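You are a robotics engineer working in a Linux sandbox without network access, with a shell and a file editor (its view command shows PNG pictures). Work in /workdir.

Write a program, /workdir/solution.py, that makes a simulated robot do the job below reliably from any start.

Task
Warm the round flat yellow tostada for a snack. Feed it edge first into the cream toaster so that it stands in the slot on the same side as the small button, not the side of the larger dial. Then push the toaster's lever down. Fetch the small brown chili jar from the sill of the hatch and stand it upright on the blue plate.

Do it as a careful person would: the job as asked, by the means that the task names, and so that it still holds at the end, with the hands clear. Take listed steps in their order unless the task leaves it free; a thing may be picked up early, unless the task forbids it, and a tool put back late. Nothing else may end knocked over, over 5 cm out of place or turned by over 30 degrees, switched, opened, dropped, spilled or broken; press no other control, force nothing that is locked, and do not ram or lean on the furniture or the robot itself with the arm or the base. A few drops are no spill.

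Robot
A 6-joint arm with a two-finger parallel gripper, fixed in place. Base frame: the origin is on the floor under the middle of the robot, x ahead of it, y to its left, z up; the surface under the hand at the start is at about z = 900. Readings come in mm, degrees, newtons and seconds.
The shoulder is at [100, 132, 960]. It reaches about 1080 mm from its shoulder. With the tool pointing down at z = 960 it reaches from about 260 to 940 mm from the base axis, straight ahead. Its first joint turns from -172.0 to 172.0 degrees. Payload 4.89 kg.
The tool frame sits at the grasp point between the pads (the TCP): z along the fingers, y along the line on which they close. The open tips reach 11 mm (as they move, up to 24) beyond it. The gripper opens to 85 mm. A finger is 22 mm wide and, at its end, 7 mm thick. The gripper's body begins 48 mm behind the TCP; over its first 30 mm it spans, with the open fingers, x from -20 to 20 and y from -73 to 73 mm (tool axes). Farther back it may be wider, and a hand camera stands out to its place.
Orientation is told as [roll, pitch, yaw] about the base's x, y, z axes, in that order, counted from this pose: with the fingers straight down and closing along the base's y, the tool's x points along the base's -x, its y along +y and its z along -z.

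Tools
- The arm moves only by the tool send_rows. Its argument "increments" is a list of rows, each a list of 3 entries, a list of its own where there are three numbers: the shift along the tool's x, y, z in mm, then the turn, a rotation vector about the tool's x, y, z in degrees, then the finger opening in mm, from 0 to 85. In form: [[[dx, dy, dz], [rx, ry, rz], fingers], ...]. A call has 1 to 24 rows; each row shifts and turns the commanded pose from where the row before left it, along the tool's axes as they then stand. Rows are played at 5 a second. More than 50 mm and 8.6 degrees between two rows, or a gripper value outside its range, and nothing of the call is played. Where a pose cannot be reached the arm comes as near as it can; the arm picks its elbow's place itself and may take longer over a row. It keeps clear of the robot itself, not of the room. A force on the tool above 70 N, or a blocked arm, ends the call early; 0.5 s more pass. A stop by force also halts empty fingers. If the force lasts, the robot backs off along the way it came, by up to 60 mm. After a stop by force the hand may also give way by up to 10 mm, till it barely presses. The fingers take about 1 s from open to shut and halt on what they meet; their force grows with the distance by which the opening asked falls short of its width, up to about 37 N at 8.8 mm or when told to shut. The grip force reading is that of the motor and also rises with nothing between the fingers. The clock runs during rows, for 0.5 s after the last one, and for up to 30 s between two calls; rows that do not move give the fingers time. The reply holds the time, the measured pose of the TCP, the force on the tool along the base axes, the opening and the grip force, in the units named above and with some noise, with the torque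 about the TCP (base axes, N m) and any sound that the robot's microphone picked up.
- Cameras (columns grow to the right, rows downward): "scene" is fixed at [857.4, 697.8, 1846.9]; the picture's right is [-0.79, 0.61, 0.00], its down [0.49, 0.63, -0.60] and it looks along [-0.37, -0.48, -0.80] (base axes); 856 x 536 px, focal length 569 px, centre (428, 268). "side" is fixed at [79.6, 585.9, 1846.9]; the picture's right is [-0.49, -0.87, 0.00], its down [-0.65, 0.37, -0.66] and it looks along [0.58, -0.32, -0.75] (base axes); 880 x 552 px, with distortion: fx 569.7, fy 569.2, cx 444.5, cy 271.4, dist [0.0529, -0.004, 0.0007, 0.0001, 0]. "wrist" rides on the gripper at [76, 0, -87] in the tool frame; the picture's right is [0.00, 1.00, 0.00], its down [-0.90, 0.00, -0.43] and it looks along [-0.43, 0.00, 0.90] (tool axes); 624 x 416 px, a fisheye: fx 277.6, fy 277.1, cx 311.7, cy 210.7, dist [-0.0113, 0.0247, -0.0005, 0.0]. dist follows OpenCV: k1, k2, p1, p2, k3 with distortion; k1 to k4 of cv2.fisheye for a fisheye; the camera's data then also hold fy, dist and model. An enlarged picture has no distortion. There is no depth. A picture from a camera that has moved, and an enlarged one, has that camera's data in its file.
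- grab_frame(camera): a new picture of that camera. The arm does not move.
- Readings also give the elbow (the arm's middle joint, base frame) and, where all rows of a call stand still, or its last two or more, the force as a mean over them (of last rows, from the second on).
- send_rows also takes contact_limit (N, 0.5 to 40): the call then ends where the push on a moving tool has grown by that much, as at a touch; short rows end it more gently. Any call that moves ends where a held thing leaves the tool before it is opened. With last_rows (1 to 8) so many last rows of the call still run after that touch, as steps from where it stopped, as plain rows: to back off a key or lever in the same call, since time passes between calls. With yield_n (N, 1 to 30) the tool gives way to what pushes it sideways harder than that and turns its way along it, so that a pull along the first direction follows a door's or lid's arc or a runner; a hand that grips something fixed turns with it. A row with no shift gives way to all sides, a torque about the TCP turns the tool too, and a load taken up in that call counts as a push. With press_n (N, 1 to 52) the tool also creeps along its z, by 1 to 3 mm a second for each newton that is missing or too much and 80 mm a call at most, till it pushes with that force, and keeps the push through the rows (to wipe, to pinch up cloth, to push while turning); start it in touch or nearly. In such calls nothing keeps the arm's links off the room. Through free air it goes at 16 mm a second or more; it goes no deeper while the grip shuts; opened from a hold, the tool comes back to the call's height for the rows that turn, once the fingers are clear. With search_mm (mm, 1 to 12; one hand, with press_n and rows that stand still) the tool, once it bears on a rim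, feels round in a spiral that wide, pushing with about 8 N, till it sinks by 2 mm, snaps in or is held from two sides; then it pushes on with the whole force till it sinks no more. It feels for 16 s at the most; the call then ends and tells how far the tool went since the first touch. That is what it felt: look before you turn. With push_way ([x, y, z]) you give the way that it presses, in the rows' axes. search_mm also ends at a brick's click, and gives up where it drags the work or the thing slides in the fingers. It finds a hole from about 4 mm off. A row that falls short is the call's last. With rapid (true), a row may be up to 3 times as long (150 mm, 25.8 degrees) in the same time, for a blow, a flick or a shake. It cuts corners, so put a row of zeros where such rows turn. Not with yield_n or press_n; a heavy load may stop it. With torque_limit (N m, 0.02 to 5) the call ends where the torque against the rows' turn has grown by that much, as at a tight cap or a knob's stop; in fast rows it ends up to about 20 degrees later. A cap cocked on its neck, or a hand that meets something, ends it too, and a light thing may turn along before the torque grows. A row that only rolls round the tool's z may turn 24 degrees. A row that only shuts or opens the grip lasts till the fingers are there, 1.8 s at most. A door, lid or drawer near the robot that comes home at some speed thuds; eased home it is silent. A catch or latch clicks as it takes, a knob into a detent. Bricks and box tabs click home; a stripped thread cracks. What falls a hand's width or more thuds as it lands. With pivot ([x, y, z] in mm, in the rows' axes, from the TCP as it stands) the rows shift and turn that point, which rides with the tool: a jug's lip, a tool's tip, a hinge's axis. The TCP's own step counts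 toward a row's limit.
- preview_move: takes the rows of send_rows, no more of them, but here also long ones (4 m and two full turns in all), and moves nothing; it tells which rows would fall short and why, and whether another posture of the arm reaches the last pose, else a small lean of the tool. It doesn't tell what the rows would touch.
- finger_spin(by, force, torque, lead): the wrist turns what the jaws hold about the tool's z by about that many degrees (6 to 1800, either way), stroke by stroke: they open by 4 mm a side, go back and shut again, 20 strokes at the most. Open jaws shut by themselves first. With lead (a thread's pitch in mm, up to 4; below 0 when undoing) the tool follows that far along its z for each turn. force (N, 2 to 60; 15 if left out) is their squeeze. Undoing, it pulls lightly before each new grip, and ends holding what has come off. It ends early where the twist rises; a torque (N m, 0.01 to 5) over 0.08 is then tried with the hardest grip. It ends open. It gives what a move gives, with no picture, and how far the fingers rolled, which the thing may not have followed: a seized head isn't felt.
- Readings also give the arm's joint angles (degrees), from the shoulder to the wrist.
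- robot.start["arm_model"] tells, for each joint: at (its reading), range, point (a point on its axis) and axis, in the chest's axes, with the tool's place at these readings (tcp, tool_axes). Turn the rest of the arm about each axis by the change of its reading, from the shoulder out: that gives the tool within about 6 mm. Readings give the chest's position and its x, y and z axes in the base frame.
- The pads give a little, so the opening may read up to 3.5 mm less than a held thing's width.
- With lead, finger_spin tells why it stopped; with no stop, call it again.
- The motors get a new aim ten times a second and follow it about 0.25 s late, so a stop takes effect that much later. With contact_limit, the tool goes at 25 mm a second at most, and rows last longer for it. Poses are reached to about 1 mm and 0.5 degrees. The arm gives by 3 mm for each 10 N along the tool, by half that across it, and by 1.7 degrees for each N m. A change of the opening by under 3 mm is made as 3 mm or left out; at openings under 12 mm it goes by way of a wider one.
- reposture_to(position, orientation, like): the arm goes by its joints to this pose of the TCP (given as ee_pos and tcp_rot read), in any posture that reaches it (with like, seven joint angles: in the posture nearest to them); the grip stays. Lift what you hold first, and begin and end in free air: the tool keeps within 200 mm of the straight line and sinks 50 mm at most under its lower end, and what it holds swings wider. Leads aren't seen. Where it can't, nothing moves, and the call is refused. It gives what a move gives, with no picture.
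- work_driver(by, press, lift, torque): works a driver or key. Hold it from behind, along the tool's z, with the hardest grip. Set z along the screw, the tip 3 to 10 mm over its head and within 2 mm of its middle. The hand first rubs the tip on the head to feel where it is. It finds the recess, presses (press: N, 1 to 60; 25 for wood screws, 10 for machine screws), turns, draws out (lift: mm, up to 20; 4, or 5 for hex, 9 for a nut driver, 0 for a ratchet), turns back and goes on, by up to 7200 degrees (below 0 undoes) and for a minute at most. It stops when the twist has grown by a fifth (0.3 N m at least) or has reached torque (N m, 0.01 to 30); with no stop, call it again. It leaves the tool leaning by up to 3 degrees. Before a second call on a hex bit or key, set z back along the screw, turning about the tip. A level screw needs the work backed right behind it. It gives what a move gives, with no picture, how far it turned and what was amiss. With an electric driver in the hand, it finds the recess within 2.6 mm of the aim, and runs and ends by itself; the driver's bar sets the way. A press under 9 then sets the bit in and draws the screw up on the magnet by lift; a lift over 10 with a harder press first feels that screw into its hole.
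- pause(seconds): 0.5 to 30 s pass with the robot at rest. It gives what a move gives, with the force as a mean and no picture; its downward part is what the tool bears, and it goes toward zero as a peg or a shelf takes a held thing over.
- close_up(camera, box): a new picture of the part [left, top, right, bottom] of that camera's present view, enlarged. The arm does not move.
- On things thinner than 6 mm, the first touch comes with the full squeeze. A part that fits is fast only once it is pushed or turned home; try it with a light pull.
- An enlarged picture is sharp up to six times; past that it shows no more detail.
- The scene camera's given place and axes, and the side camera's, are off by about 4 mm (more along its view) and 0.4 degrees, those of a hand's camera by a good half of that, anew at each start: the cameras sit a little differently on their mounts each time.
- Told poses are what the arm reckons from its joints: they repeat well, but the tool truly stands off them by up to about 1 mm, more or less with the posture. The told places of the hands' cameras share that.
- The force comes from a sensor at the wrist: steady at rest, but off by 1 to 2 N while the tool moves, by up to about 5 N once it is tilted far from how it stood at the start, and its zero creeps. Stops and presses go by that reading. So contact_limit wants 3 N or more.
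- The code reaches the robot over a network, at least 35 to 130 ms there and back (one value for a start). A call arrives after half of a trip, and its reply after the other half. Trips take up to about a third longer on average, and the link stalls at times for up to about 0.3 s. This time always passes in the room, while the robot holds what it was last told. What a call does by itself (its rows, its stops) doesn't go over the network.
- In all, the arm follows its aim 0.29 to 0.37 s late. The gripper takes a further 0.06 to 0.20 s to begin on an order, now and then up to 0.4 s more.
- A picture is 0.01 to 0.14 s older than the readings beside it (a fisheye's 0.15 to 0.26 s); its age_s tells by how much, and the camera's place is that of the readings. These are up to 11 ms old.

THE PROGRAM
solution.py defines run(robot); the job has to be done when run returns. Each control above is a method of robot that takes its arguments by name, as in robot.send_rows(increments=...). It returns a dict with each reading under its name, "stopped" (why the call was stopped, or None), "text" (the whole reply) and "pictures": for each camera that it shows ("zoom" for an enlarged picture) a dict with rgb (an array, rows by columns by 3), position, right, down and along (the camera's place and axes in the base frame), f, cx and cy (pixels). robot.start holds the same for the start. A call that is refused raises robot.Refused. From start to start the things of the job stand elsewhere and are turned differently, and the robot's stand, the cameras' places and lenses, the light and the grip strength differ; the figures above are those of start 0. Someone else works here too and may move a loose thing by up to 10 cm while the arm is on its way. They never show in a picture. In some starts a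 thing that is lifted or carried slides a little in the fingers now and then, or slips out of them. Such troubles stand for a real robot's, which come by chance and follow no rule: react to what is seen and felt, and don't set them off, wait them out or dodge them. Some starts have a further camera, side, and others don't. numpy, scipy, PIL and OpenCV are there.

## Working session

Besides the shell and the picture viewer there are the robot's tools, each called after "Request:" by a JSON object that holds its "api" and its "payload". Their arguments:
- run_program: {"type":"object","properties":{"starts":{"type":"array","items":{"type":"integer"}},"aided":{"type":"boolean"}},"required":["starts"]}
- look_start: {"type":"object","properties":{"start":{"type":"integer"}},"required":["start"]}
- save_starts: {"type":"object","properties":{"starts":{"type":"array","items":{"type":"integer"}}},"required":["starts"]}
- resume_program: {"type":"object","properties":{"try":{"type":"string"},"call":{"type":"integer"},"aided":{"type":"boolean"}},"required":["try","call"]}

Start 0 reads:
time_s: 0.0
ee_pos: [385.5, 40.1, 1291.6]
tcp_rot: [-0.1, -0.1, 0.0]
force: [0.0, 0.0, 0.0]
torque: [0.0, 0.0, 0.0]
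finger_gap: 85.0
gripper_force: 0.0
joint angles: [-17.0, -20.8, 0.0, 84.1, 63.4, 90.1, -17.0]
elbow: [-82.1, 51.1, 1357.0]
chest position: [-0.0, 0.1, 960.0]
chest axes: [[1.0, 0.0, 0.0], [0.0, 1.0, 0.0], [0.0, 0.0, 1.0]]
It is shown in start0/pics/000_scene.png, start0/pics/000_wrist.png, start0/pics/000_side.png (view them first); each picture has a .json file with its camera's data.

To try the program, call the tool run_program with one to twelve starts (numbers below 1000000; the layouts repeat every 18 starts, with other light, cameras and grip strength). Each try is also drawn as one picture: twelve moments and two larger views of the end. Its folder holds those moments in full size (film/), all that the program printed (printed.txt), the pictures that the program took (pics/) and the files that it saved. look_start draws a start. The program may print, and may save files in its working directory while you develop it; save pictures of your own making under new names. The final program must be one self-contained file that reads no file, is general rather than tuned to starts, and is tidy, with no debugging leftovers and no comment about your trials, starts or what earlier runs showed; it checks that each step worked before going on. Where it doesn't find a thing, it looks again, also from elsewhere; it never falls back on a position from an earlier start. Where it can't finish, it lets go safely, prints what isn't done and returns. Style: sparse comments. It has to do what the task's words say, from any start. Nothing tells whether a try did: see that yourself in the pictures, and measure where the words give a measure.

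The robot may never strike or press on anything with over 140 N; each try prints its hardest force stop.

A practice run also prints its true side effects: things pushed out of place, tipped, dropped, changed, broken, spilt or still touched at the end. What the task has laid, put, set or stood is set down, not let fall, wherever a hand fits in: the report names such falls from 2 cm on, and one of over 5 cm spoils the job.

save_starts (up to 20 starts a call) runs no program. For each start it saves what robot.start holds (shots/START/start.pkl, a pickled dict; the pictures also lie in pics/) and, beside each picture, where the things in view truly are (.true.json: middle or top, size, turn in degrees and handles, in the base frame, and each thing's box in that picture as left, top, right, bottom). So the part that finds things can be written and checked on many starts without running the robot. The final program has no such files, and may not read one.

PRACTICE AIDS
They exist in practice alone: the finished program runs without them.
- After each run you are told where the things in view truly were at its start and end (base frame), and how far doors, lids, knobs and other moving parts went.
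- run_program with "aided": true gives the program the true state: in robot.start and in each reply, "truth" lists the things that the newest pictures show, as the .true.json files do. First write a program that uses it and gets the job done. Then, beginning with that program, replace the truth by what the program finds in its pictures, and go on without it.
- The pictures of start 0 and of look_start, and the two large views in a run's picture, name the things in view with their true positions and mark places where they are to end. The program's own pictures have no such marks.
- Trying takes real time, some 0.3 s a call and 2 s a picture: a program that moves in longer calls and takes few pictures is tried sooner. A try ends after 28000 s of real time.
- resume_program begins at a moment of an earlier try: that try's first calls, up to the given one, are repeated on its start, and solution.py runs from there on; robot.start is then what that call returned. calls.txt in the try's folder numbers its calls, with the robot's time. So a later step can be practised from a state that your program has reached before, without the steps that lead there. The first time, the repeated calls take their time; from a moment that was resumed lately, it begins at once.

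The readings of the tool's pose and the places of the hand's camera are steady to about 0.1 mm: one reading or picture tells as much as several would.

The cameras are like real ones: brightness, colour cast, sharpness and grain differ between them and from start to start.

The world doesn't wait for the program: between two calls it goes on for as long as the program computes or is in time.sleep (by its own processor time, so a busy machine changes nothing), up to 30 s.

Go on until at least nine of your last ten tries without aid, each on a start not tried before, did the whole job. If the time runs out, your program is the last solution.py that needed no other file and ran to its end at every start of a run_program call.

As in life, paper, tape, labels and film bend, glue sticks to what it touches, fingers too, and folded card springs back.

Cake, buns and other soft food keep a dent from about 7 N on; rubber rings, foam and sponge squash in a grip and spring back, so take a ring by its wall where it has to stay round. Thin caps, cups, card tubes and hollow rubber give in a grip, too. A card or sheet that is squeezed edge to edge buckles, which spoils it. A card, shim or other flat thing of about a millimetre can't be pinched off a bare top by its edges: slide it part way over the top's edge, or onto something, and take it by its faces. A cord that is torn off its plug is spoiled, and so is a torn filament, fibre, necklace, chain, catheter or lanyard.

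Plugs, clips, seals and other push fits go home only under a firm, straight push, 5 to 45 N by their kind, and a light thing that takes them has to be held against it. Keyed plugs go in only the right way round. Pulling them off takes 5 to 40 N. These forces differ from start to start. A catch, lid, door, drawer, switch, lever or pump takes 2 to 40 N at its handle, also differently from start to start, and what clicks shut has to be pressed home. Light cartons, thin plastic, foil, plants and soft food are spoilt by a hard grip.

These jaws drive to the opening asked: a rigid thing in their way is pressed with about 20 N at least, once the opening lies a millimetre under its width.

```bash
cd /workdir; ls -laR . | head -50; cat start0/pics/*.json; python3 -c "import sys,numpy,scipy,cv2,PIL;print(sys.version,numpy.__version__,scipy.__version__,cv2.__version__)"; nproc; free -g
```

```text
.:
total 16
drwxr-xr-x  4 agent agent 4096 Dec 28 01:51 .
drwxr-xr-x 22 root  root  4096 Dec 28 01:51 ..
drwxr-xr-x  2 agent agent 4096 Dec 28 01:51 pics
drwxr-xr-x  3 agent agent 4096 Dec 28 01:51 start0

./pics:
total 8
drwxr-xr-x 2 agent agent 4096 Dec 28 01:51 .
drwxr-xr-x 4 agent agent 4096 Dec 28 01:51 ..

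./start0:
total 12
drwxr-xr-x 3 agent agent 4096 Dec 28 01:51 .
drwxr-xr-x 4 agent agent 4096 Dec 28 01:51 ..
drwxr-xr-x 2 agent agent 4096 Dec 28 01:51 pics

./start0/pics:
total 1676
drwxr-xr-x 2 agent agent   4096 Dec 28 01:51 .
drwxr-xr-x 3 agent agent   4096 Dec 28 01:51 ..
-rw-r--r-- 1 agent agent    195 Jan  1  1970 000_scene.json
-rw-r--r-- 1 agent agent 597597 Jan  1  1970 000_scene.png
-rw-r--r-- 1 agent agent    271 Jan  1  1970 000_side.json
-rw-r--r-- 1 agent agent 712358 Jan  1  1970 000_side.png
-rw-r--r-- 1 agent agent    266 Jan  1  1970 000_wrist.json
-rw-r--r-- 1 agent agent 381527 Jan  1  1970 000_wrist.png
{"position": [857.4, 697.8, 1846.9], "right": [-0.792, 0.6106, 0.0], "down": [0.4865, 0.6311, -0.6041], "along": [-0.3689, -0.4785, -0.7969], "f": 568.7, "cx": 428.0, "cy": 268.0, "age_s": 0.093}{"position": [79.6, 585.9, 1846.9], "right": [-0.491, -0.8712, 0.0], "down": [-0.654, 0.3686, -0.6606], "along": [0.5755, -0.3244, -0.7507], "f": 569.7, "cx": 444.5, "cy": 271.4, "fy": 569.2, "dist": [0.0529, -0.004, 0.0007, 0.0001, 0], "model": "radial", "age_s": 0.084}{"position": [309.4, 40.7, 1378.4], "right": [0.0002, 1.0, -0.0027], "down": [0.9019, 0.001, 0.4319], "along": [0.4319, -0.0025, -0.9018], "f": 277.6, "cx": 311.7, "cy": 210.7, "fy": 277.1, "dist": [-0.0113, 0.0247, -0.0005, 0.0], "model": "fisheye", "age_s": 0.174}3.13.15 (main, Aug  5 2026, 12:25:43) [GCC 15.3.0] 2.3.5 1.16.1 4.12.0
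2
               total        used        free      shared  buff/cache   available
Mem:               3           0           3           0           0           3
Swap:              0           0           0
```

View /workdir/start0/pics/000_scene.png

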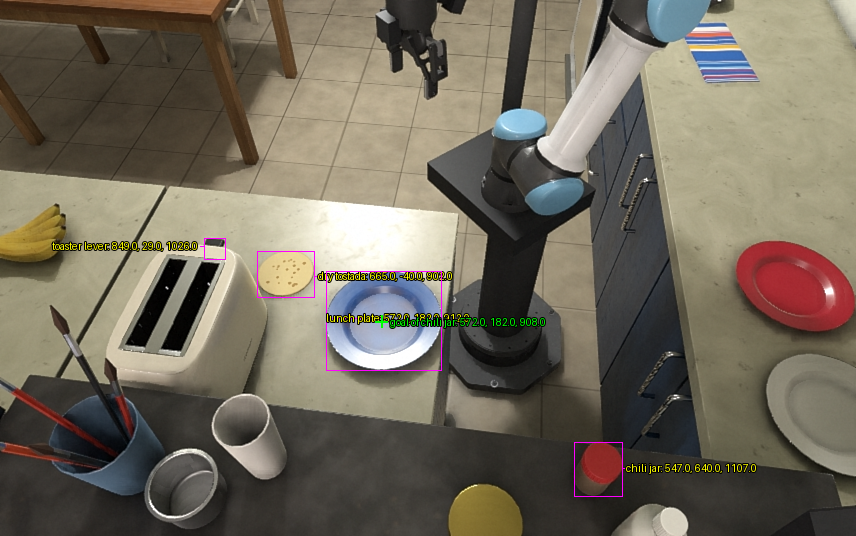

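View /workdir/start0/pics/000_wrist.png

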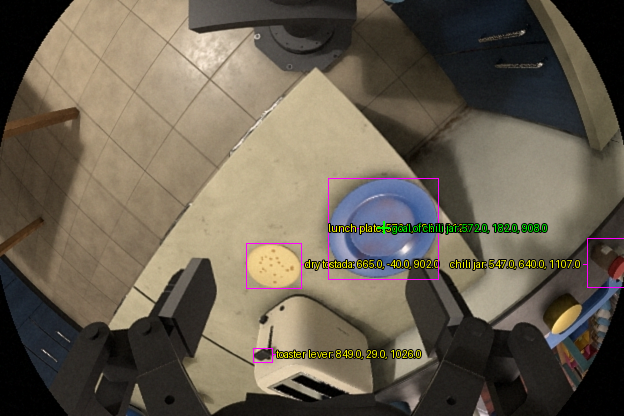

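View /workdir/start0/pics/000_side.png

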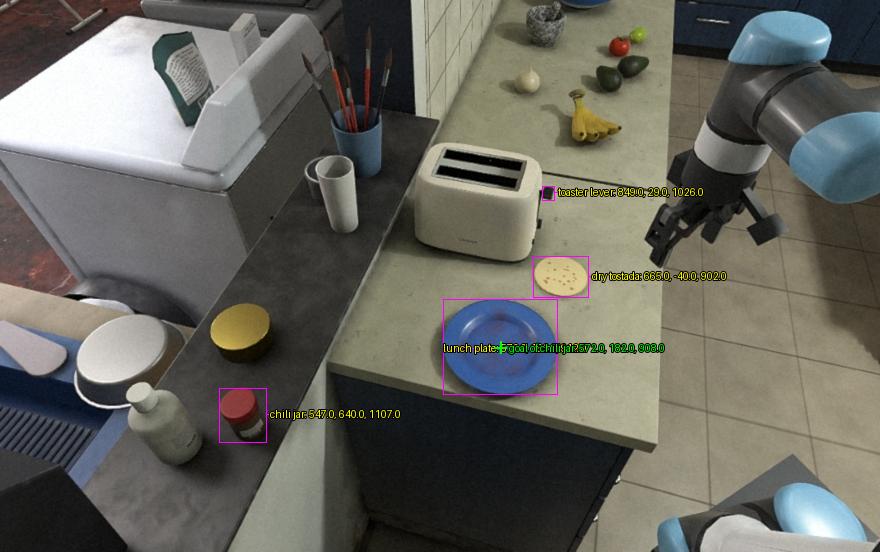

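Request:
{"api": "save_starts", "payload": {"starts": [0,1,2,3,4,5,6,7,8,9,10,11,12,13,14,15,16,17]}}

```text
shots/0: start.pkl, pics/000_scene.true.json, pics/000_wrist.true.json, pics/000_side.true.json
shots/1: start.pkl, pics/000_scene.true.json, pics/000_wrist.true.json, pics/000_side.true.json
shots/2: start.pkl, pics/000_scene.true.json, pics/000_wrist.true.json, pics/000_side.true.json
shots/3: start.pkl, pics/000_scene.true.json, pics/000_wrist.true.json, pics/000_side.true.json
shots/4: start.pkl, pics/000_scene.true.json, pics/000_wrist.true.json, pics/000_side.true.json
shots/5: start.pkl, pics/000_scene.true.json, pics/000_wrist.true.json, pics/000_side.true.json
shots/6: start.pkl, pics/000_scene.true.json, pics/000_wrist.true.json, pics/000_side.true.json
shots/7: start.pkl, pics/000_scene.true.json, pics/000_wrist.true.json, pics/000_side.true.json
shots/8: start.pkl, pics/000_scene.true.json, pics/000_wrist.true.json, pics/000_side.true.json
shots/9: start.pkl, pics/000_scene.true.json, pics/000_wrist.true.json, pics/000_side.true.json
shots/10: start.pkl, pics/000_scene.true.json, pics/000_wrist.true.json, pics/000_side.true.json
shots/11: start.pkl, pics/000_scene.true.json, pics/000_wrist.true.json, pics/000_side.true.json
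shots/12: start.pkl, pics/000_scene.true.json, pics/000_wrist.true.json, pics/000_side.true.json
shots/13: start.pkl, pics/000_scene.true.json, pics/000_wrist.true.json, pics/000_side.true.json
shots/14: start.pkl, pics/000_scene.true.json, pics/000_wrist.true.json, pics/000_side.true.json
shots/15: start.pkl, pics/000_scene.true.json, pics/000_wrist.true.json, pics/000_side.true.json
shots/16: start.pkl, pics/000_scene.true.json, pics/000_wrist.true.json, pics/000_side.true.json
shots/17: start.pkl, pics/000_scene.true.json, pics/000_wrist.true.json, pics/000_side.true.json
```

```bash
cd /workdir; ls -R shots/0; for f in shots/0/pics/*.true.json; do echo $f; cat $f; echo; done; python3 -c "
import pickle
d=pickle.load(open('shots/0/start.pkl','rb'))
for k,v in d.items():
    if k=='pictures':
        for c,p in v.items(): print(c,{a:(b if a!='rgb' else b.shape) for a,b in p.items()})
    else: print(k,repr(v))
"
```

```text
shots/0:
pics
start.pkl

shots/0/pics:
000_scene.json
000_scene.png
000_scene.true.json
000_side.json
000_side.png
000_side.true.json
000_wrist.json
000_wrist.png
000_wrist.true.json
shots/0/pics/000_scene.true.json
{"time_s": 0.0, "things": [{"name": "dry tostada", "centre": [665.0, -40.0, 902.0], "size": [116.0, 116.0, 5.0], "yaw": 41.0, "tilt": 0, "foot_top_z": [900.0, 905.0], "box": [257, 251, 314, 297]}, {"name": "toaster lever", "centre": [849.0, 29.0, 1026.0], "handles": [[765.0, -55.0, 1063.0]], "moves": "slides", "axis": [0.0, 0.0, -1.0], "now": -0.0, "shut_open": [0.0, 76.0], "box": [204, 238, 225, 259]}, {"name": "chili jar", "centre": [547.0, 640.0, 1107.0], "size": [46.0, 46.0, 75.0], "yaw": -81.0, "tilt": 0, "foot_top_z": [1070.0, 1145.0], "box": [574, 442, 622, 496]}, {"name": "lunch plate", "centre": [572.0, 182.0, 912.0], "size":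 [220.0, 220.0, 24.0], "yaw": 149.0, "tilt": 0, "foot_top_z": [900.0, 924.0], "box": [326, 271, 441, 370]}]}
shots/0/pics/000_side.true.json
{"time_s": 0.0, "things": [{"name": "dry tostada", "centre": [665.0, -40.0, 902.0], "size": [116.0, 116.0, 5.0], "yaw": 41.0, "tilt": 0, "foot_top_z": [900.0, 905.0], "box": [533, 256, 588, 297]}, {"name": "toaster lever", "centre": [849.0, 29.0, 1026.0], "handles": [[765.0, -55.0, 1063.0]], "moves": "slides", "axis": [0.0, 0.0, -1.0], "now": -0.0, "shut_open": [0.0, 76.0], "box": [542, 186, 554, 200]}, {"name": "chili jar", "centre": [547.0, 640.0, 1107.0], "size": [46.0, 46.0, 75.0], "yaw": -81.0, "tilt": 0, "foot_top_z": [1070.0, 1145.0], "box": [219, 388, 266, 442]}, {"name": "lunch plate", "centre": [572.0, 182.0, 912.0], "size": [220.0, 220.0, 24.0], "yaw": 149.0, "tilt": 0, "foot_top_z": [900.0, 924.0], "box": [443, 299, 557, 394]}]}
shots/0/pics/000_wrist.true.json
{"time_s": 0.0, "things": [{"name": "dry tostada", "centre": [665.0, -40.0, 902.0], "size": [116.0, 116.0, 5.0], "yaw": 41.0, "tilt": 0, "foot_top_z": [900.0, 905.0], "box": [246, 243, 301, 288]}, {"name": "toaster lever", "centre": [849.0, 29.0, 1026.0], "handles": [[765.0, -55.0, 1063.0]], "moves": "slides", "axis": [0.0, 0.0, -1.0], "now": -0.0, "shut_open": [0.0, 76.0], "box": [253, 348, 272, 362]}, {"name": "chili jar", "centre": [547.0, 640.0, 1107.0], "size": [46.0, 46.0, 75.0], "yaw": -81.0, "tilt": 0, "foot_top_z": [1070.0, 1145.0], "box": [587, 238, 629, 287]}, {"name": "lunch plate", "centre": [572.0, 182.0, 912.0], "size": [220.0, 220.0, 24.0], "yaw": 149.0, "tilt": 0, "foot_top_z": [900.0, 924.0], "box": [328, 178, 438, 279]}]}
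stopped None
text 'time_s: 0.0\nee_pos: [385.5, 40.1, 1291.6]\ntcp_rot: [-0.1, -0.1, 0.0]\nforce: [0.0, 0.0, 0.0]\ntorque: [0.0, 0.0, 0.0]\nfinger_gap: 85.0\ngripper_force: 0.0\njoint angles: [-17.0, -20.8, 0.0, 84.1, 63.4, 90.1, -17.0]\nelbow: [-82.1, 51.1, 1357.0]\nchest position: [-0.0, 0.1, 960.0]\nchest axes: [[1.0, 0.0, 0.0], [0.0, 1.0, 0.0], [0.0, 0.0, 1.0]]'
time_s 0.0
ee_pos [385.5, 40.1, 1291.6]
tcp_rot [-0.1, -0.1, 0.0]
force [0.0, 0.0, 0.0]
torque [0.0, 0.0, 0.0]
finger_gap 85.0
gripper_force 0.0
joint angles [-17.0, -20.8, 0.0, 84.1, 63.4, 90.1, -17.0]
elbow [-82.1, 51.1, 1357.0]
chest position [-0.0, 0.1, 960.0]
chest axes [[1.0, 0.0, 0.0], [0.0, 1.0, 0.0], [0.0, 0.0, 1.0]]
scene {'position': array([ 857.4,  697.8, 1846.9]), 'right': array([-0.792 ,  0.6106,  0.    ]), 'down': array([ 0.4865,  0.6311, -0.6041]), 'along': array([-0.3689, -0.4785, -0.7969]), 'f': 568.7, 'cx': 428.0, 'cy': 268.0, 'age_s': 0.093, 'rgb': (536, 856, 3)}
wrist {'position': array([ 309.4,   40.7, 1378.4]), 'right': array([ 2.0e-04,  1.0e+00, -2.7e-03]), 'down': array([0.9019, 0.001 , 0.4319]), 'along': array([ 0.4319, -0.0025, -0.9018]), 'f': 277.6, 'cx': 311.7, 'cy': 210.7, 'fy': 277.1, 'dist': array([-0.0113,  0.0247, -0.0005,  0.    ]), 'model': 'fisheye', 'age_s': 0.174, 'rgb': (416, 624, 3)}
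side {'position': array([  79.6,  585.9, 1846.9]), 'right': array([-0.491 , -0.8712,  0.    ]), 'down': array([-0.654 ,  0.3686, -0.6606]), 'along': array([ 0.5755, -0.3244, -0.7507]), 'f': 569.7, 'cx': 444.5, 'cy': 271.4, 'fy': 569.2, 'dist': array([ 0.0529, -0.004 ,  0.0007,  0.0001,  0.    ]), 'model': 'radial', 'age_s': 0.084, 'rgb': (552, 880, 3)}
arm_model {'at': [-17.01, -20.81, 0.0, 84.12, 63.43, 90.09, -17.01], 'range': [[-170.0, 170.0], [-95.0, 112.0], [0.0, 0.0], [2.0, 164.0], [-66.0, 273.0], [-170.0, 170.0], [-175.0, 175.0]], 'point': [[60.0, 0.0, 0.0], [100.4, 132.0, 0.0], [100.4, 132.0, 0.0], [-82.4, 50.9, 397.3], [252.5, -51.6, 573.4], [289.7, 69.9, 573.4], [385.5, 40.4, 473.6]], 'axis': [[0.0, 0.0, 1.0], [0.2925, 0.9563, 0.0], [0.0, 0.0, 0.0], [0.2925, 0.9563, 0.0], [-0.2925, -0.9563, 0.0], [-0.9563, 0.2925, -0.0023], [0.0017, -0.0022, -1.0]], 'slides': [False, False, False, False, False, False, False], 'tcp': [385.7, 40.1, 331.6], 'tool_axes': [[-1.0, -0.0001, -0.0017], [-0.0001, 1.0, -0.0022], [0.0017, -0.0022, -1.0]]}
```

```bash
cd /workdir; mkdir -p dev; cat > dev/summ.py <<'E'
import pickle,json,glob,os,numpy as np
for s in range(18):
    d=pickle.load(open(f'shots/{s}/start.pkl','rb'))
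    T={}
    for f in glob.glob(f'shots/{s}/pics/*.true.json'):
        for t in json.load(open(f))['things']: T.setdefault(t['name'],t); T[t['name']].setdefault('in',[]).append(os.path.basename(f)[4:7])
    print(s,d['ee_pos'],d['tcp_rot'],d['joint angles'],d['chest position'],list(d['pictures']),d['arm_model']['point'][1])
    for c,p in d['pictures'].items(): print('    cam',c,p['position'],p['along'],p['rgb'].shape,p['f'],p.get('model'))
    for n,t in T.items(): print('   ',n,t['centre'],t.get('size'),t.get('yaw'),t.get('handles'),t.get('shut_open'),t.get('foot_top_z'),t['in'])
E
python3 dev/summ.py
cat > dev/mont.py <<'E'
import cv2,numpy as np,sys
def mont(ims,cols,w=None):
    w=w or max(i.shape[1] for i in ims)
    ims=[cv2.resize(i,(w,int(i.shape[0]*w/i.shape[1])),interpolation=cv2.INTER_AREA if i.shape[1]>w else cv2.INTER_CUBIC) for i in ims]
    h=max(i.shape[0] for i in ims)
    rows=(len(ims)+cols-1)//cols
    M=np.zeros((rows*h,cols*w,3),np.uint8)
    for k,i in enumerate(ims):
        M[k//cols*h:k//cols*h+i.shape[0],k%cols*w:k%cols*w+w]=i
    return M
if __name__=='__main__':
    out,cols,w=sys.argv[1],int(sys.argv[2]),int(sys.argv[3])
    ims=[]
    for f in sys.argv[4:]:
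        i=cv2.imread(f)
        cv2.putText(i,f[-32:],(5,18),0,0.6,(0,255,255),2)
        ims.append(i)
    cv2.imwrite(out,mont(ims,cols,w))
E
for c in scene side wrist; do python3 dev/mont.py dev/m_${c}_a.png 3 660 shots/{0..8}/pics/000_$c.png;  python3 dev/mont.py dev/m_${c}_b.png 3 660 shots/{9..17}/pics/000_$c.png; done
```

```text
0 [385.5, 40.1, 1291.6] [-0.1, -0.1, 0.0] [-17.0, -20.8, 0.0, 84.1, 63.4, 90.1, -17.0] [-0.0, 0.1, 960.0] ['scene', 'wrist', 'side'] [100.4, 132.0, 0.0]
    cam scene [ 857.4  697.8 1846.9] [-0.3689 -0.4785 -0.7969] (536, 856, 3) 568.7 None
    cam wrist [ 309.4   40.7 1378.4] [ 0.4319 -0.0025 -0.9018] (416, 624, 3) 277.6 fisheye
    cam side [  79.6  585.9 1846.9] [ 0.5755 -0.3244 -0.7507] (552, 880, 3) 569.7 radial
    dry tostada [665.0, -40.0, 902.0] [116.0, 116.0, 5.0] 41.0 None None [900.0, 905.0] ['wri', 'sid', 'sce']
    toaster lever [849.0, 29.0, 1026.0] None None [[765.0, -55.0, 1063.0]] [0.0, 76.0] None ['wri', 'sid', 'sce']
    chili jar [547.0, 640.0, 1107.0] [46.0, 46.0, 75.0] -81.0 None None [1070.0, 1145.0] ['wri', 'sid', 'sce']
    lunch plate [572.0, 182.0, 912.0] [220.0, 220.0, 24.0] 149.0 None None [900.0, 924.0] ['wri', 'sid', 'sce']
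1 [269.7, 278.4, 1316.6] [0.0, 0.0, -0.1] [30.4, -16.5, 0.0, 77.3, 60.8, 90.0, 30.5] [-0.2, -0.0, 960.0] ['scene', 'wrist', 'side'] [-9.8, 119.0, 0.0]
    cam scene [1086.5 -403.5 1706.2] [-0.5534  0.5611 -0.6156] (536, 856, 3) 588.7 None
    cam wrist [ 194.5  278.7 1403.5] [ 4.298e-01  7.000e-04 -9.029e-01] (416, 624, 3) 277.6 fisheye
    cam side [1254.7  445.7 1754. ] [-0.7296 -0.2155 -0.649 ] (552, 880, 3) 620.5 radial
    dry tostada [450.0, -71.0, 902.0] [116.0, 116.0, 5.0] -134.0 None None [900.0, 905.0] ['wri', 'sid', 'sce']Traceback (most recent call last):
  File "/workdir/dev/summ.py", line 9, in <module>
    for n,t in T.items(): print('   ',n,t['centre'],t.get('size'),t.get('yaw'),t.get('handles'),t.get('shut_open'),t.get('foot_top_z'),t['in'])
                                        ~^^^^^^^^^^
KeyError: 'centre'
```

View /workdir/dev/m_scene_a.png

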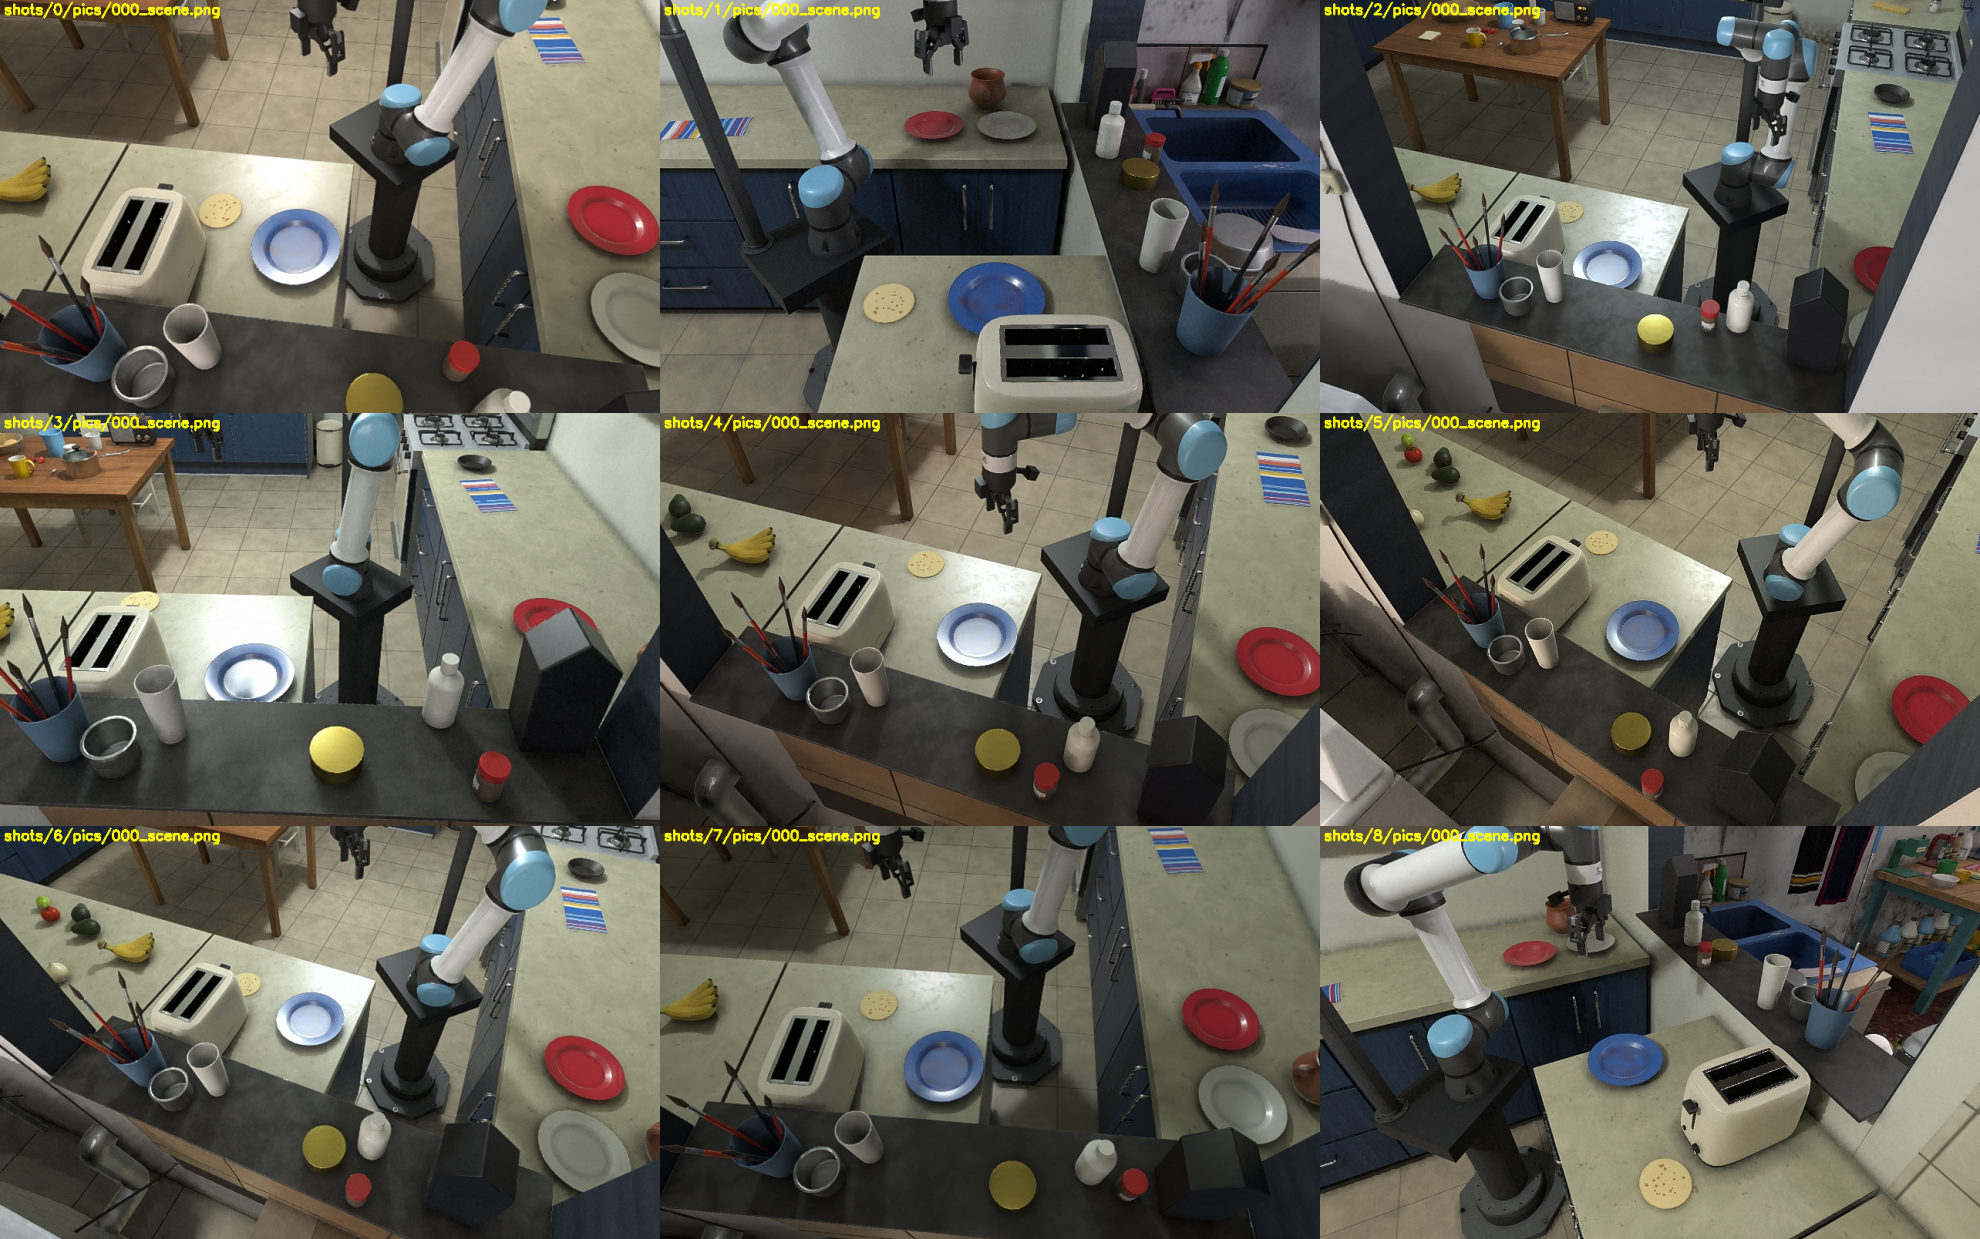

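View /workdir/dev/m_scene_b.png

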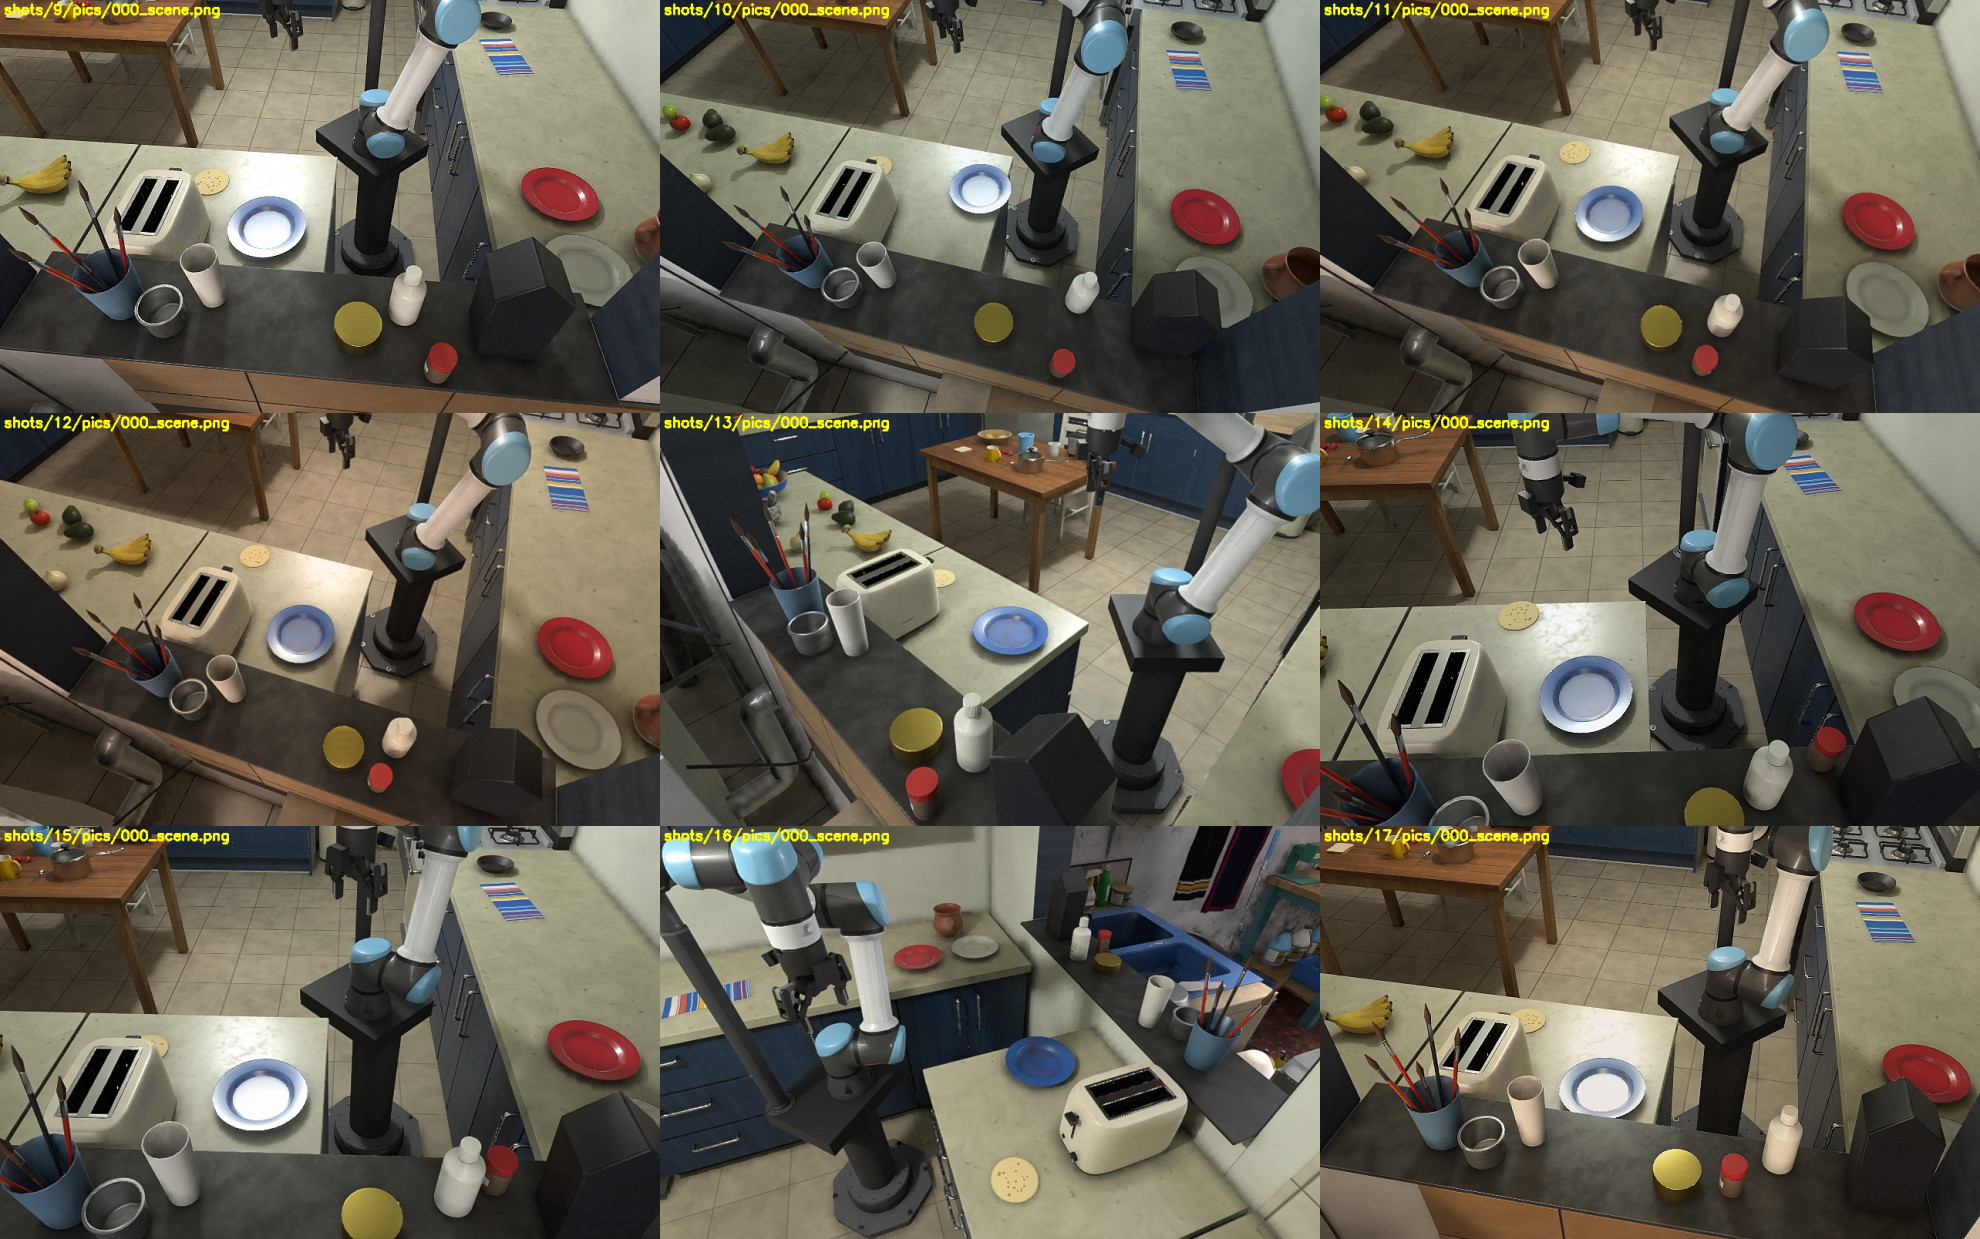

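```bash
cd /workdir; cat > dev/summ.py <<'E'
import pickle,json,glob,os,numpy as np
for s in range(18):
    d=pickle.load(open(f'shots/{s}/start.pkl','rb'))
    T={}
    for f in glob.glob(f'shots/{s}/pics/*.true.json'):
        for t in json.load(open(f))['things']:
            T.setdefault(t['name'],{}).update(t)
    print(s,d['ee_pos'],d['tcp_rot'],d['joint angles'],[ (c,p['position'].round().tolist()) for c,p in d['pictures'].items() if c!='wrist'])
    print('    ',' | '.join(f"{n[:9]} {t.get('centre')} {t.get('yaw','')} {t.get('handles','')}" for n,t in sorted(T.items())))
E
python3 dev/summ.py; cat shots/1/pics/*.true.json
```

```text
0 [385.5, 40.1, 1291.6] [-0.1, -0.1, 0.0] [-17.0, -20.8, 0.0, 84.1, 63.4, 90.1, -17.0] [('scene', [857.0, 698.0, 1847.0]), ('side', [80.0, 586.0, 1847.0])]
     chili jar [547.0, 640.0, 1107.0] -81.0  | dry tosta [665.0, -40.0, 902.0] 41.0  | lunch pla [572.0, 182.0, 912.0] 149.0  | toaster l [849.0, 29.0, 1026.0]  [[765.0, -55.0, 1063.0]]
1 [269.7, 278.4, 1316.6] [0.0, 0.0, -0.1] [30.4, -16.5, 0.0, 77.3, 60.8, 90.0, 30.5] [('scene', [1086.0, -404.0, 1706.0]), ('side', [1255.0, 446.0, 1754.0])]
     chili jar [677.0, 636.0, 1107.0] -28.0  | dry tosta [450.0, -71.0, 902.0] -134.0  | left toas None 45.0  | lunch pla [622.0, 103.0, 912.0] 54.0  | toaster l [849.0, -42.0, 1026.0]  [[765.0, -126.0, 1063.0]]
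2 [219.2, 320.2, 1330.9] [0.0, -0.1, 0.0] [41.6, -14.3, 0.0, 73.4, 59.2, 90.0, 41.6] [('scene', [1126.0, 1383.0, 2237.0]), ('side', [1200.0, -482.0, 1989.0])]
     chili jar [598.0, 663.0, 1107.0] 140.0  | dry tosta [709.0, -93.0, 902.0] 58.0  | lunch pla [692.0, 223.0, 912.0] -72.0  | toaster l [885.0, 64.0, 1026.0]  [[800.0, -20.0, 1063.0]]
3 [391.2, -240.7, 1293.2] [0.0, 0.0, 0.0] [-55.1, -9.8, 0.0, 76.3, 66.5, 90.0, -55.1] [('scene', [1024.0, 935.0, 1773.0]), ('side', [1245.0, -270.0, 1773.0])]
     chili jar [560.0, 802.0, 1107.0] 32.0  | dry tosta [682.0, -276.0, 902.0] -127.0  | lunch pla [617.0, 201.0, 912.0] -51.0  | toaster l [849.0, 29.0, 1026.0]  [[765.0, -55.0, 1063.0]]
4 [469.6, 68.3, 1262.3] [-0.1, -0.1, 0.1] [-9.3, -10.6, 0.0, 81.8, 71.3, 90.1, -9.4] [('scene', [922.0, 971.0, 2119.0]), ('side', [1109.0, -491.0, 2119.0])]
     chili jar [648.0, 631.0, 1107.0] 105.0  | dry tosta [581.0, -214.0, 902.0] -153.0  | lunch pla [556.0, 114.0, 912.0] -61.0  | toaster l [849.0, -42.0, 1026.0]  [[765.0, -126.0, 1063.0]]
5 [386.0, -39.4, 1329.0] [-0.1, -0.1, 0.0] [-30.9, -18.3, 0.0, 76.3, 58.2, 90.1, -30.9] [('scene', [740.0, 1072.0, 2193.0]), ('side', [50.0, 565.0, 1922.0])]
     chili jar [676.0, 730.0, 1107.0] -131.0  | dry tosta [678.0, -193.0, 902.0] -172.0  | lunch pla [605.0, 205.0, 912.0] -8.0  | toaster l [849.0, 29.0, 1026.0]  [[765.0, -55.0, 1063.0]]
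6 [385.8, -42.0, 1347.8] [-0.1, -0.1, 0.0] [-31.4, -16.9, 0.0, 72.2, 55.5, 90.0, -31.4] [('scene', [790.0, 779.0, 1865.0]), ('side', [1013.0, -588.0, 2088.0])]
     chili jar [674.0, 636.0, 1107.0] -2.0  | dry tosta [715.0, -185.0, 902.0] 56.0  | lunch pla [559.0, 59.0, 912.0] -124.0  | toaster l [849.0, -42.0, 1026.0]  [[765.0, -126.0, 1063.0]]
7 [473.5, -26.8, 1263.9] [0.0, 0.1, -0.2] [-22.6, -10.6, 0.0, 81.5, 70.8, 90.1, -22.4] [('scene', [852.0, 785.0, 1938.0]), ('side', [48.0, 693.0, 1938.0])]
     chili jar [530.0, 817.0, 1107.0] 129.0  | dry tosta [622.0, -16.0, 902.0] -32.0  | lunch pla [599.0, 286.0, 912.0] -25.0  | toaster l [849.0, 100.0, 1026.0]  [[765.0, 16.0, 1063.0]]
8 [439.1, 179.3, 1262.3] [0.0, 0.0, 0.1] [6.7, -10.0, 0.0, 81.3, 71.3, 90.0, 6.6] [('scene', [856.0, -542.0, 1664.0]), ('side', [150.0, 656.0, 1699.0])]
     chili jar [654.0, 508.0, 1107.0] 42.0  | dry tosta [750.0, -151.0, 902.0] 75.0  | lunch pla [520.0, 163.0, 912.0] 125.0  | toaster l [849.0, 29.0, 1026.0]  [[765.0, -55.0, 1063.0]]
9 [384.9, -52.6, 1304.0] [0.0, 0.0, 0.0] [-33.2, -19.9, 0.0, 81.5, 61.7, 90.0, -33.2] [('scene', [970.0, 836.0, 1836.0]), ('side', [1495.0, 424.0, 2084.0])]
     chili jar [641.0, 747.0, 1107.0] 30.0  | dry tosta [660.0, -115.0, 902.0] -69.0  | left toas None 45.0  | lunch pla [630.0, 156.0, 912.0] 139.0  | toaster l [849.0, 29.0, 1026.0]  [[765.0, -55.0, 1063.0]]
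10 [411.8, -130.8, 1320.4] [0.0, 0.0, 0.0] [-41.3, -12.7, 0.0, 74.1, 61.3, 90.0, -41.3] [('scene', [828.0, 811.0, 1938.0]), ('side', [1034.0, -177.0, 1938.0])]
     chili jar [622.0, 752.0, 1107.0] -73.0  | dry tosta [746.0, -169.0, 902.0] -74.0  | lunch pla [466.0, 125.0, 912.0] -45.0  | toaster l [849.0, 29.0, 1026.0]  [[765.0, -55.0, 1063.0]]
11 [385.2, -47.5, 1313.1] [0.0, -0.1, 0.0] [-32.4, -19.4, 0.0, 79.7, 60.4, 89.9, -32.4] [('scene', [880.0, 821.0, 1904.0]), ('side', [289.0, -295.0, 1904.0])]
     chili jar [696.0, 742.0, 1107.0] -146.0  | dry tosta [644.0, -122.0, 902.0] -153.0  | left toas None 45.0  | lunch pla [657.0, 193.0, 912.0] 149.0  | toaster l [885.0, 64.0, 1026.0]  [[800.0, -20.0, 1063.0]]
12 [381.3, -74.0, 1288.0] [0.0, -0.1, 0.0] [-37.0, -20.8, 0.0, 84.6, 63.9, 90.0, -37.0] [('scene', [847.0, 808.0, 1924.0]), ('side', [1036.0, -225.0, 1920.0])]
     chili jar [699.0, 728.0, 1107.0] 46.0  | dry tosta [677.0, -183.0, 902.0] 43.0  | lunch pla [663.0, 216.0, 912.0] -103.0  | toaster l [885.0, 64.0, 1026.0]  [[800.0, -20.0, 1063.0]]
13 [367.6, 124.1, 1320.2] [0.0, 0.0, 0.0] [-1.9, -18.4, 0.0, 77.9, 59.5, 90.0, -1.9] [('scene', [602.0, 1080.0, 1701.0]), ('side', [754.0, -858.0, 1898.0])]
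     chili jar [706.0, 754.0, 1107.0] 89.0  | dry tosta [795.0, -158.0, 902.0] -24.0  | lunch pla [554.0, 139.0, 912.0] 72.0  | toaster l [885.0, 64.0, 1026.0]  [[800.0, -20.0, 1063.0]]
14 [510.9, -63.4, 1231.1] [-0.1, -0.1, 0.0] [-25.1, -6.3, 0.0, 82.9, 76.7, 90.1, -25.1] [('scene', [940.0, 634.0, 1794.0]), ('side', [1078.0, -132.0, 1794.0])]
     chili jar [487.0, 599.0, 1107.0] -45.0  | dry tosta [566.0, -243.0, 902.0] 61.0  | lunch pla [612.0, 105.0, 912.0] -107.0  | toaster [871.0, -20.0, 995.0] -45.0  | toaster b [793.0, -140.0, 938.0]  [[792.0, -141.0, 938.0]] | toaster l [849.0, -42.0, 1026.0]  [[765.0, -126.0, 1063.0]]
15 [337.6, 192.4, 1329.5] [-0.1, 0.0, -0.1] [11.4, -17.0, 0.0, 75.4, 58.4, 90.0, 11.5] [('scene', [979.0, 811.0, 1775.0]), ('side', [-136.0, 713.0, 1683.0])]
     chili jar [502.0, 684.0, 1107.0] 47.0  | dry tosta [713.0, -179.0, 902.0] 31.0  | lunch pla [590.0, 155.0, 912.0] 40.0  | toaster l [849.0, 29.0, 1026.0]  [[765.0, -55.0, 1063.0]]
16 [338.1, -190.6, 1333.0] [0.0, 0.0, -0.1] [-57.9, -16.8, 0.0, 74.7, 57.9, 90.0, -57.8] [('scene', [850.0, -542.0, 1756.0]), ('side', [635.0, 1061.0, 1756.0])]
     chili jar [692.0, 760.0, 1107.0] -107.0  | dry tosta [715.0, -131.0, 902.0] 140.0  | lunch pla [637.0, 262.0, 912.0] -50.0  | toaster l [885.0, 64.0, 1026.0]  [[800.0, -20.0, 1063.0]]
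17 [306.0, 238.6, 1351.8] [0.2, -0.1, 0.0] [21.0, -14.7, 0.0, 70.1, 55.5, 89.9, 21.0] [('scene', [1101.0, 1082.0, 1969.0]), ('side', [415.0, -707.0, 2105.0])]
     chili jar [626.0, 670.0, 1107.0] 47.0  | dry tosta [660.0, -187.0, 902.0] -7.0  | left toas None 45.0  | lunch pla [621.0, 187.0, 912.0] -95.0  | toaster l [849.0, 29.0, 1026.0]  [[765.0, -55.0, 1063.0]]
{"time_s": 0.0, "things": [{"name": "dry tostada", "centre": [450.0, -71.0, 902.0], "size": [116.0, 116.0, 5.0], "yaw": -134.0, "tilt": 0, "foot_top_z": [900.0, 905.0], "box": [264, 368, 330, 420]}, {"name": "left toaster slot", "top": [851.0, 0.0, 1020.0], "size": [159.0, 26.0], "yaw": 45.0}, {"name": "toaster lever", "centre": [849.0, -42.0, 1026.0], "handles": [[765.0, -126.0, 1063.0]], "moves": "slides", "axis": [0.0, 0.0, -1.0], "now": -0.0, "shut_open": [0.0, 76.0], "box": [387, 460, 406, 486]}, {"name": "chili jar", "centre": [677.0, 636.0, 1107.0], "size": [46.0, 46.0, 75.0], "yaw": -28.0, "tilt": 0, "foot_top_z": [1070.0, 1145.0], "box": [625, 172, 656, 213]}, {"name": "lunch plate", "centre": [622.0, 103.0, 912.0], "size": [220.0, 220.0, 24.0], "yaw": 54.0, "tilt": 0, "foot_top_z": [900.0, 924.0], "box": [374, 340, 500, 434]}]}{"time_s": 0.0, "things": [{"name": "dry tostada", "centre": [450.0, -71.0, 902.0], "size": [116.0, 116.0, 5.0], "yaw": -134.0, "tilt": 0, "foot_top_z": [900.0, 905.0], "box": [280, 279, 338, 320]}, {"name": "left toaster slot", "top": [851.0, 0.0, 1020.0], "size": [159.0, 26.0], "yaw": 45.0}, {"name": "toaster lever", "centre": [849.0, -42.0, 1026.0], "handles": [[765.0, -126.0, 1063.0]], "moves": "slides", "axis": [0.0, 0.0, -1.0], "now": -0.0, "shut_open": [0.0, 76.0], "box": [152, 344, 230, 473]}, {"name": "chili jar", "centre": [677.0, 636.0, 1107.0], "size": [46.0, 46.0,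 75.0], "yaw": -28.0, "tilt": 0, "foot_top_z": [1070.0, 1145.0], "box": [689, 372, 743, 437]}, {"name": "lunch plate", "centre": [622.0, 103.0, 912.0], "size": [220.0, 220.0, 24.0], "yaw": 54.0, "tilt": 0, "foot_top_z": [900.0, 924.0], "box": [293, 329, 420, 430]}]}{"time_s": 0.0, "things": [{"name": "dry tostada", "centre": [450.0, -71.0, 902.0], "size": [116.0, 116.0, 5.0], "yaw": -134.0, "tilt": 0, "foot_top_z": [900.0, 905.0], "box": [136, 193, 180, 240]}, {"name": "left toaster slot", "top": [851.0, 0.0, 1020.0], "size": [159.0, 26.0], "yaw": 45.0}, {"name": "toaster lever", "centre": [849.0, -42.0, 1026.0], "handles": [[765.0, -126.0, 1063.0]], "moves": "slides", "axis": [0.0, 0.0, -1.0], "now": -0.0, "shut_open": [0.0, 76.0]}, {"name": "chili jar", "centre": [677.0, 636.0, 1107.0], "size": [46.0, 46.0, 75.0], "yaw": -28.0, "tilt": 0, "foot_top_z": [1070.0, 1145.0], "box": [467, 360, 479, 373]}, {"name": "lunch plate", "centre": [622.0, 103.0, 912.0], "size": [220.0, 220.0, 24.0], "yaw": 54.0, "tilt": 0, "foot_top_z": [900.0, 924.0], "box": [209, 247, 283, 319]}]}
```

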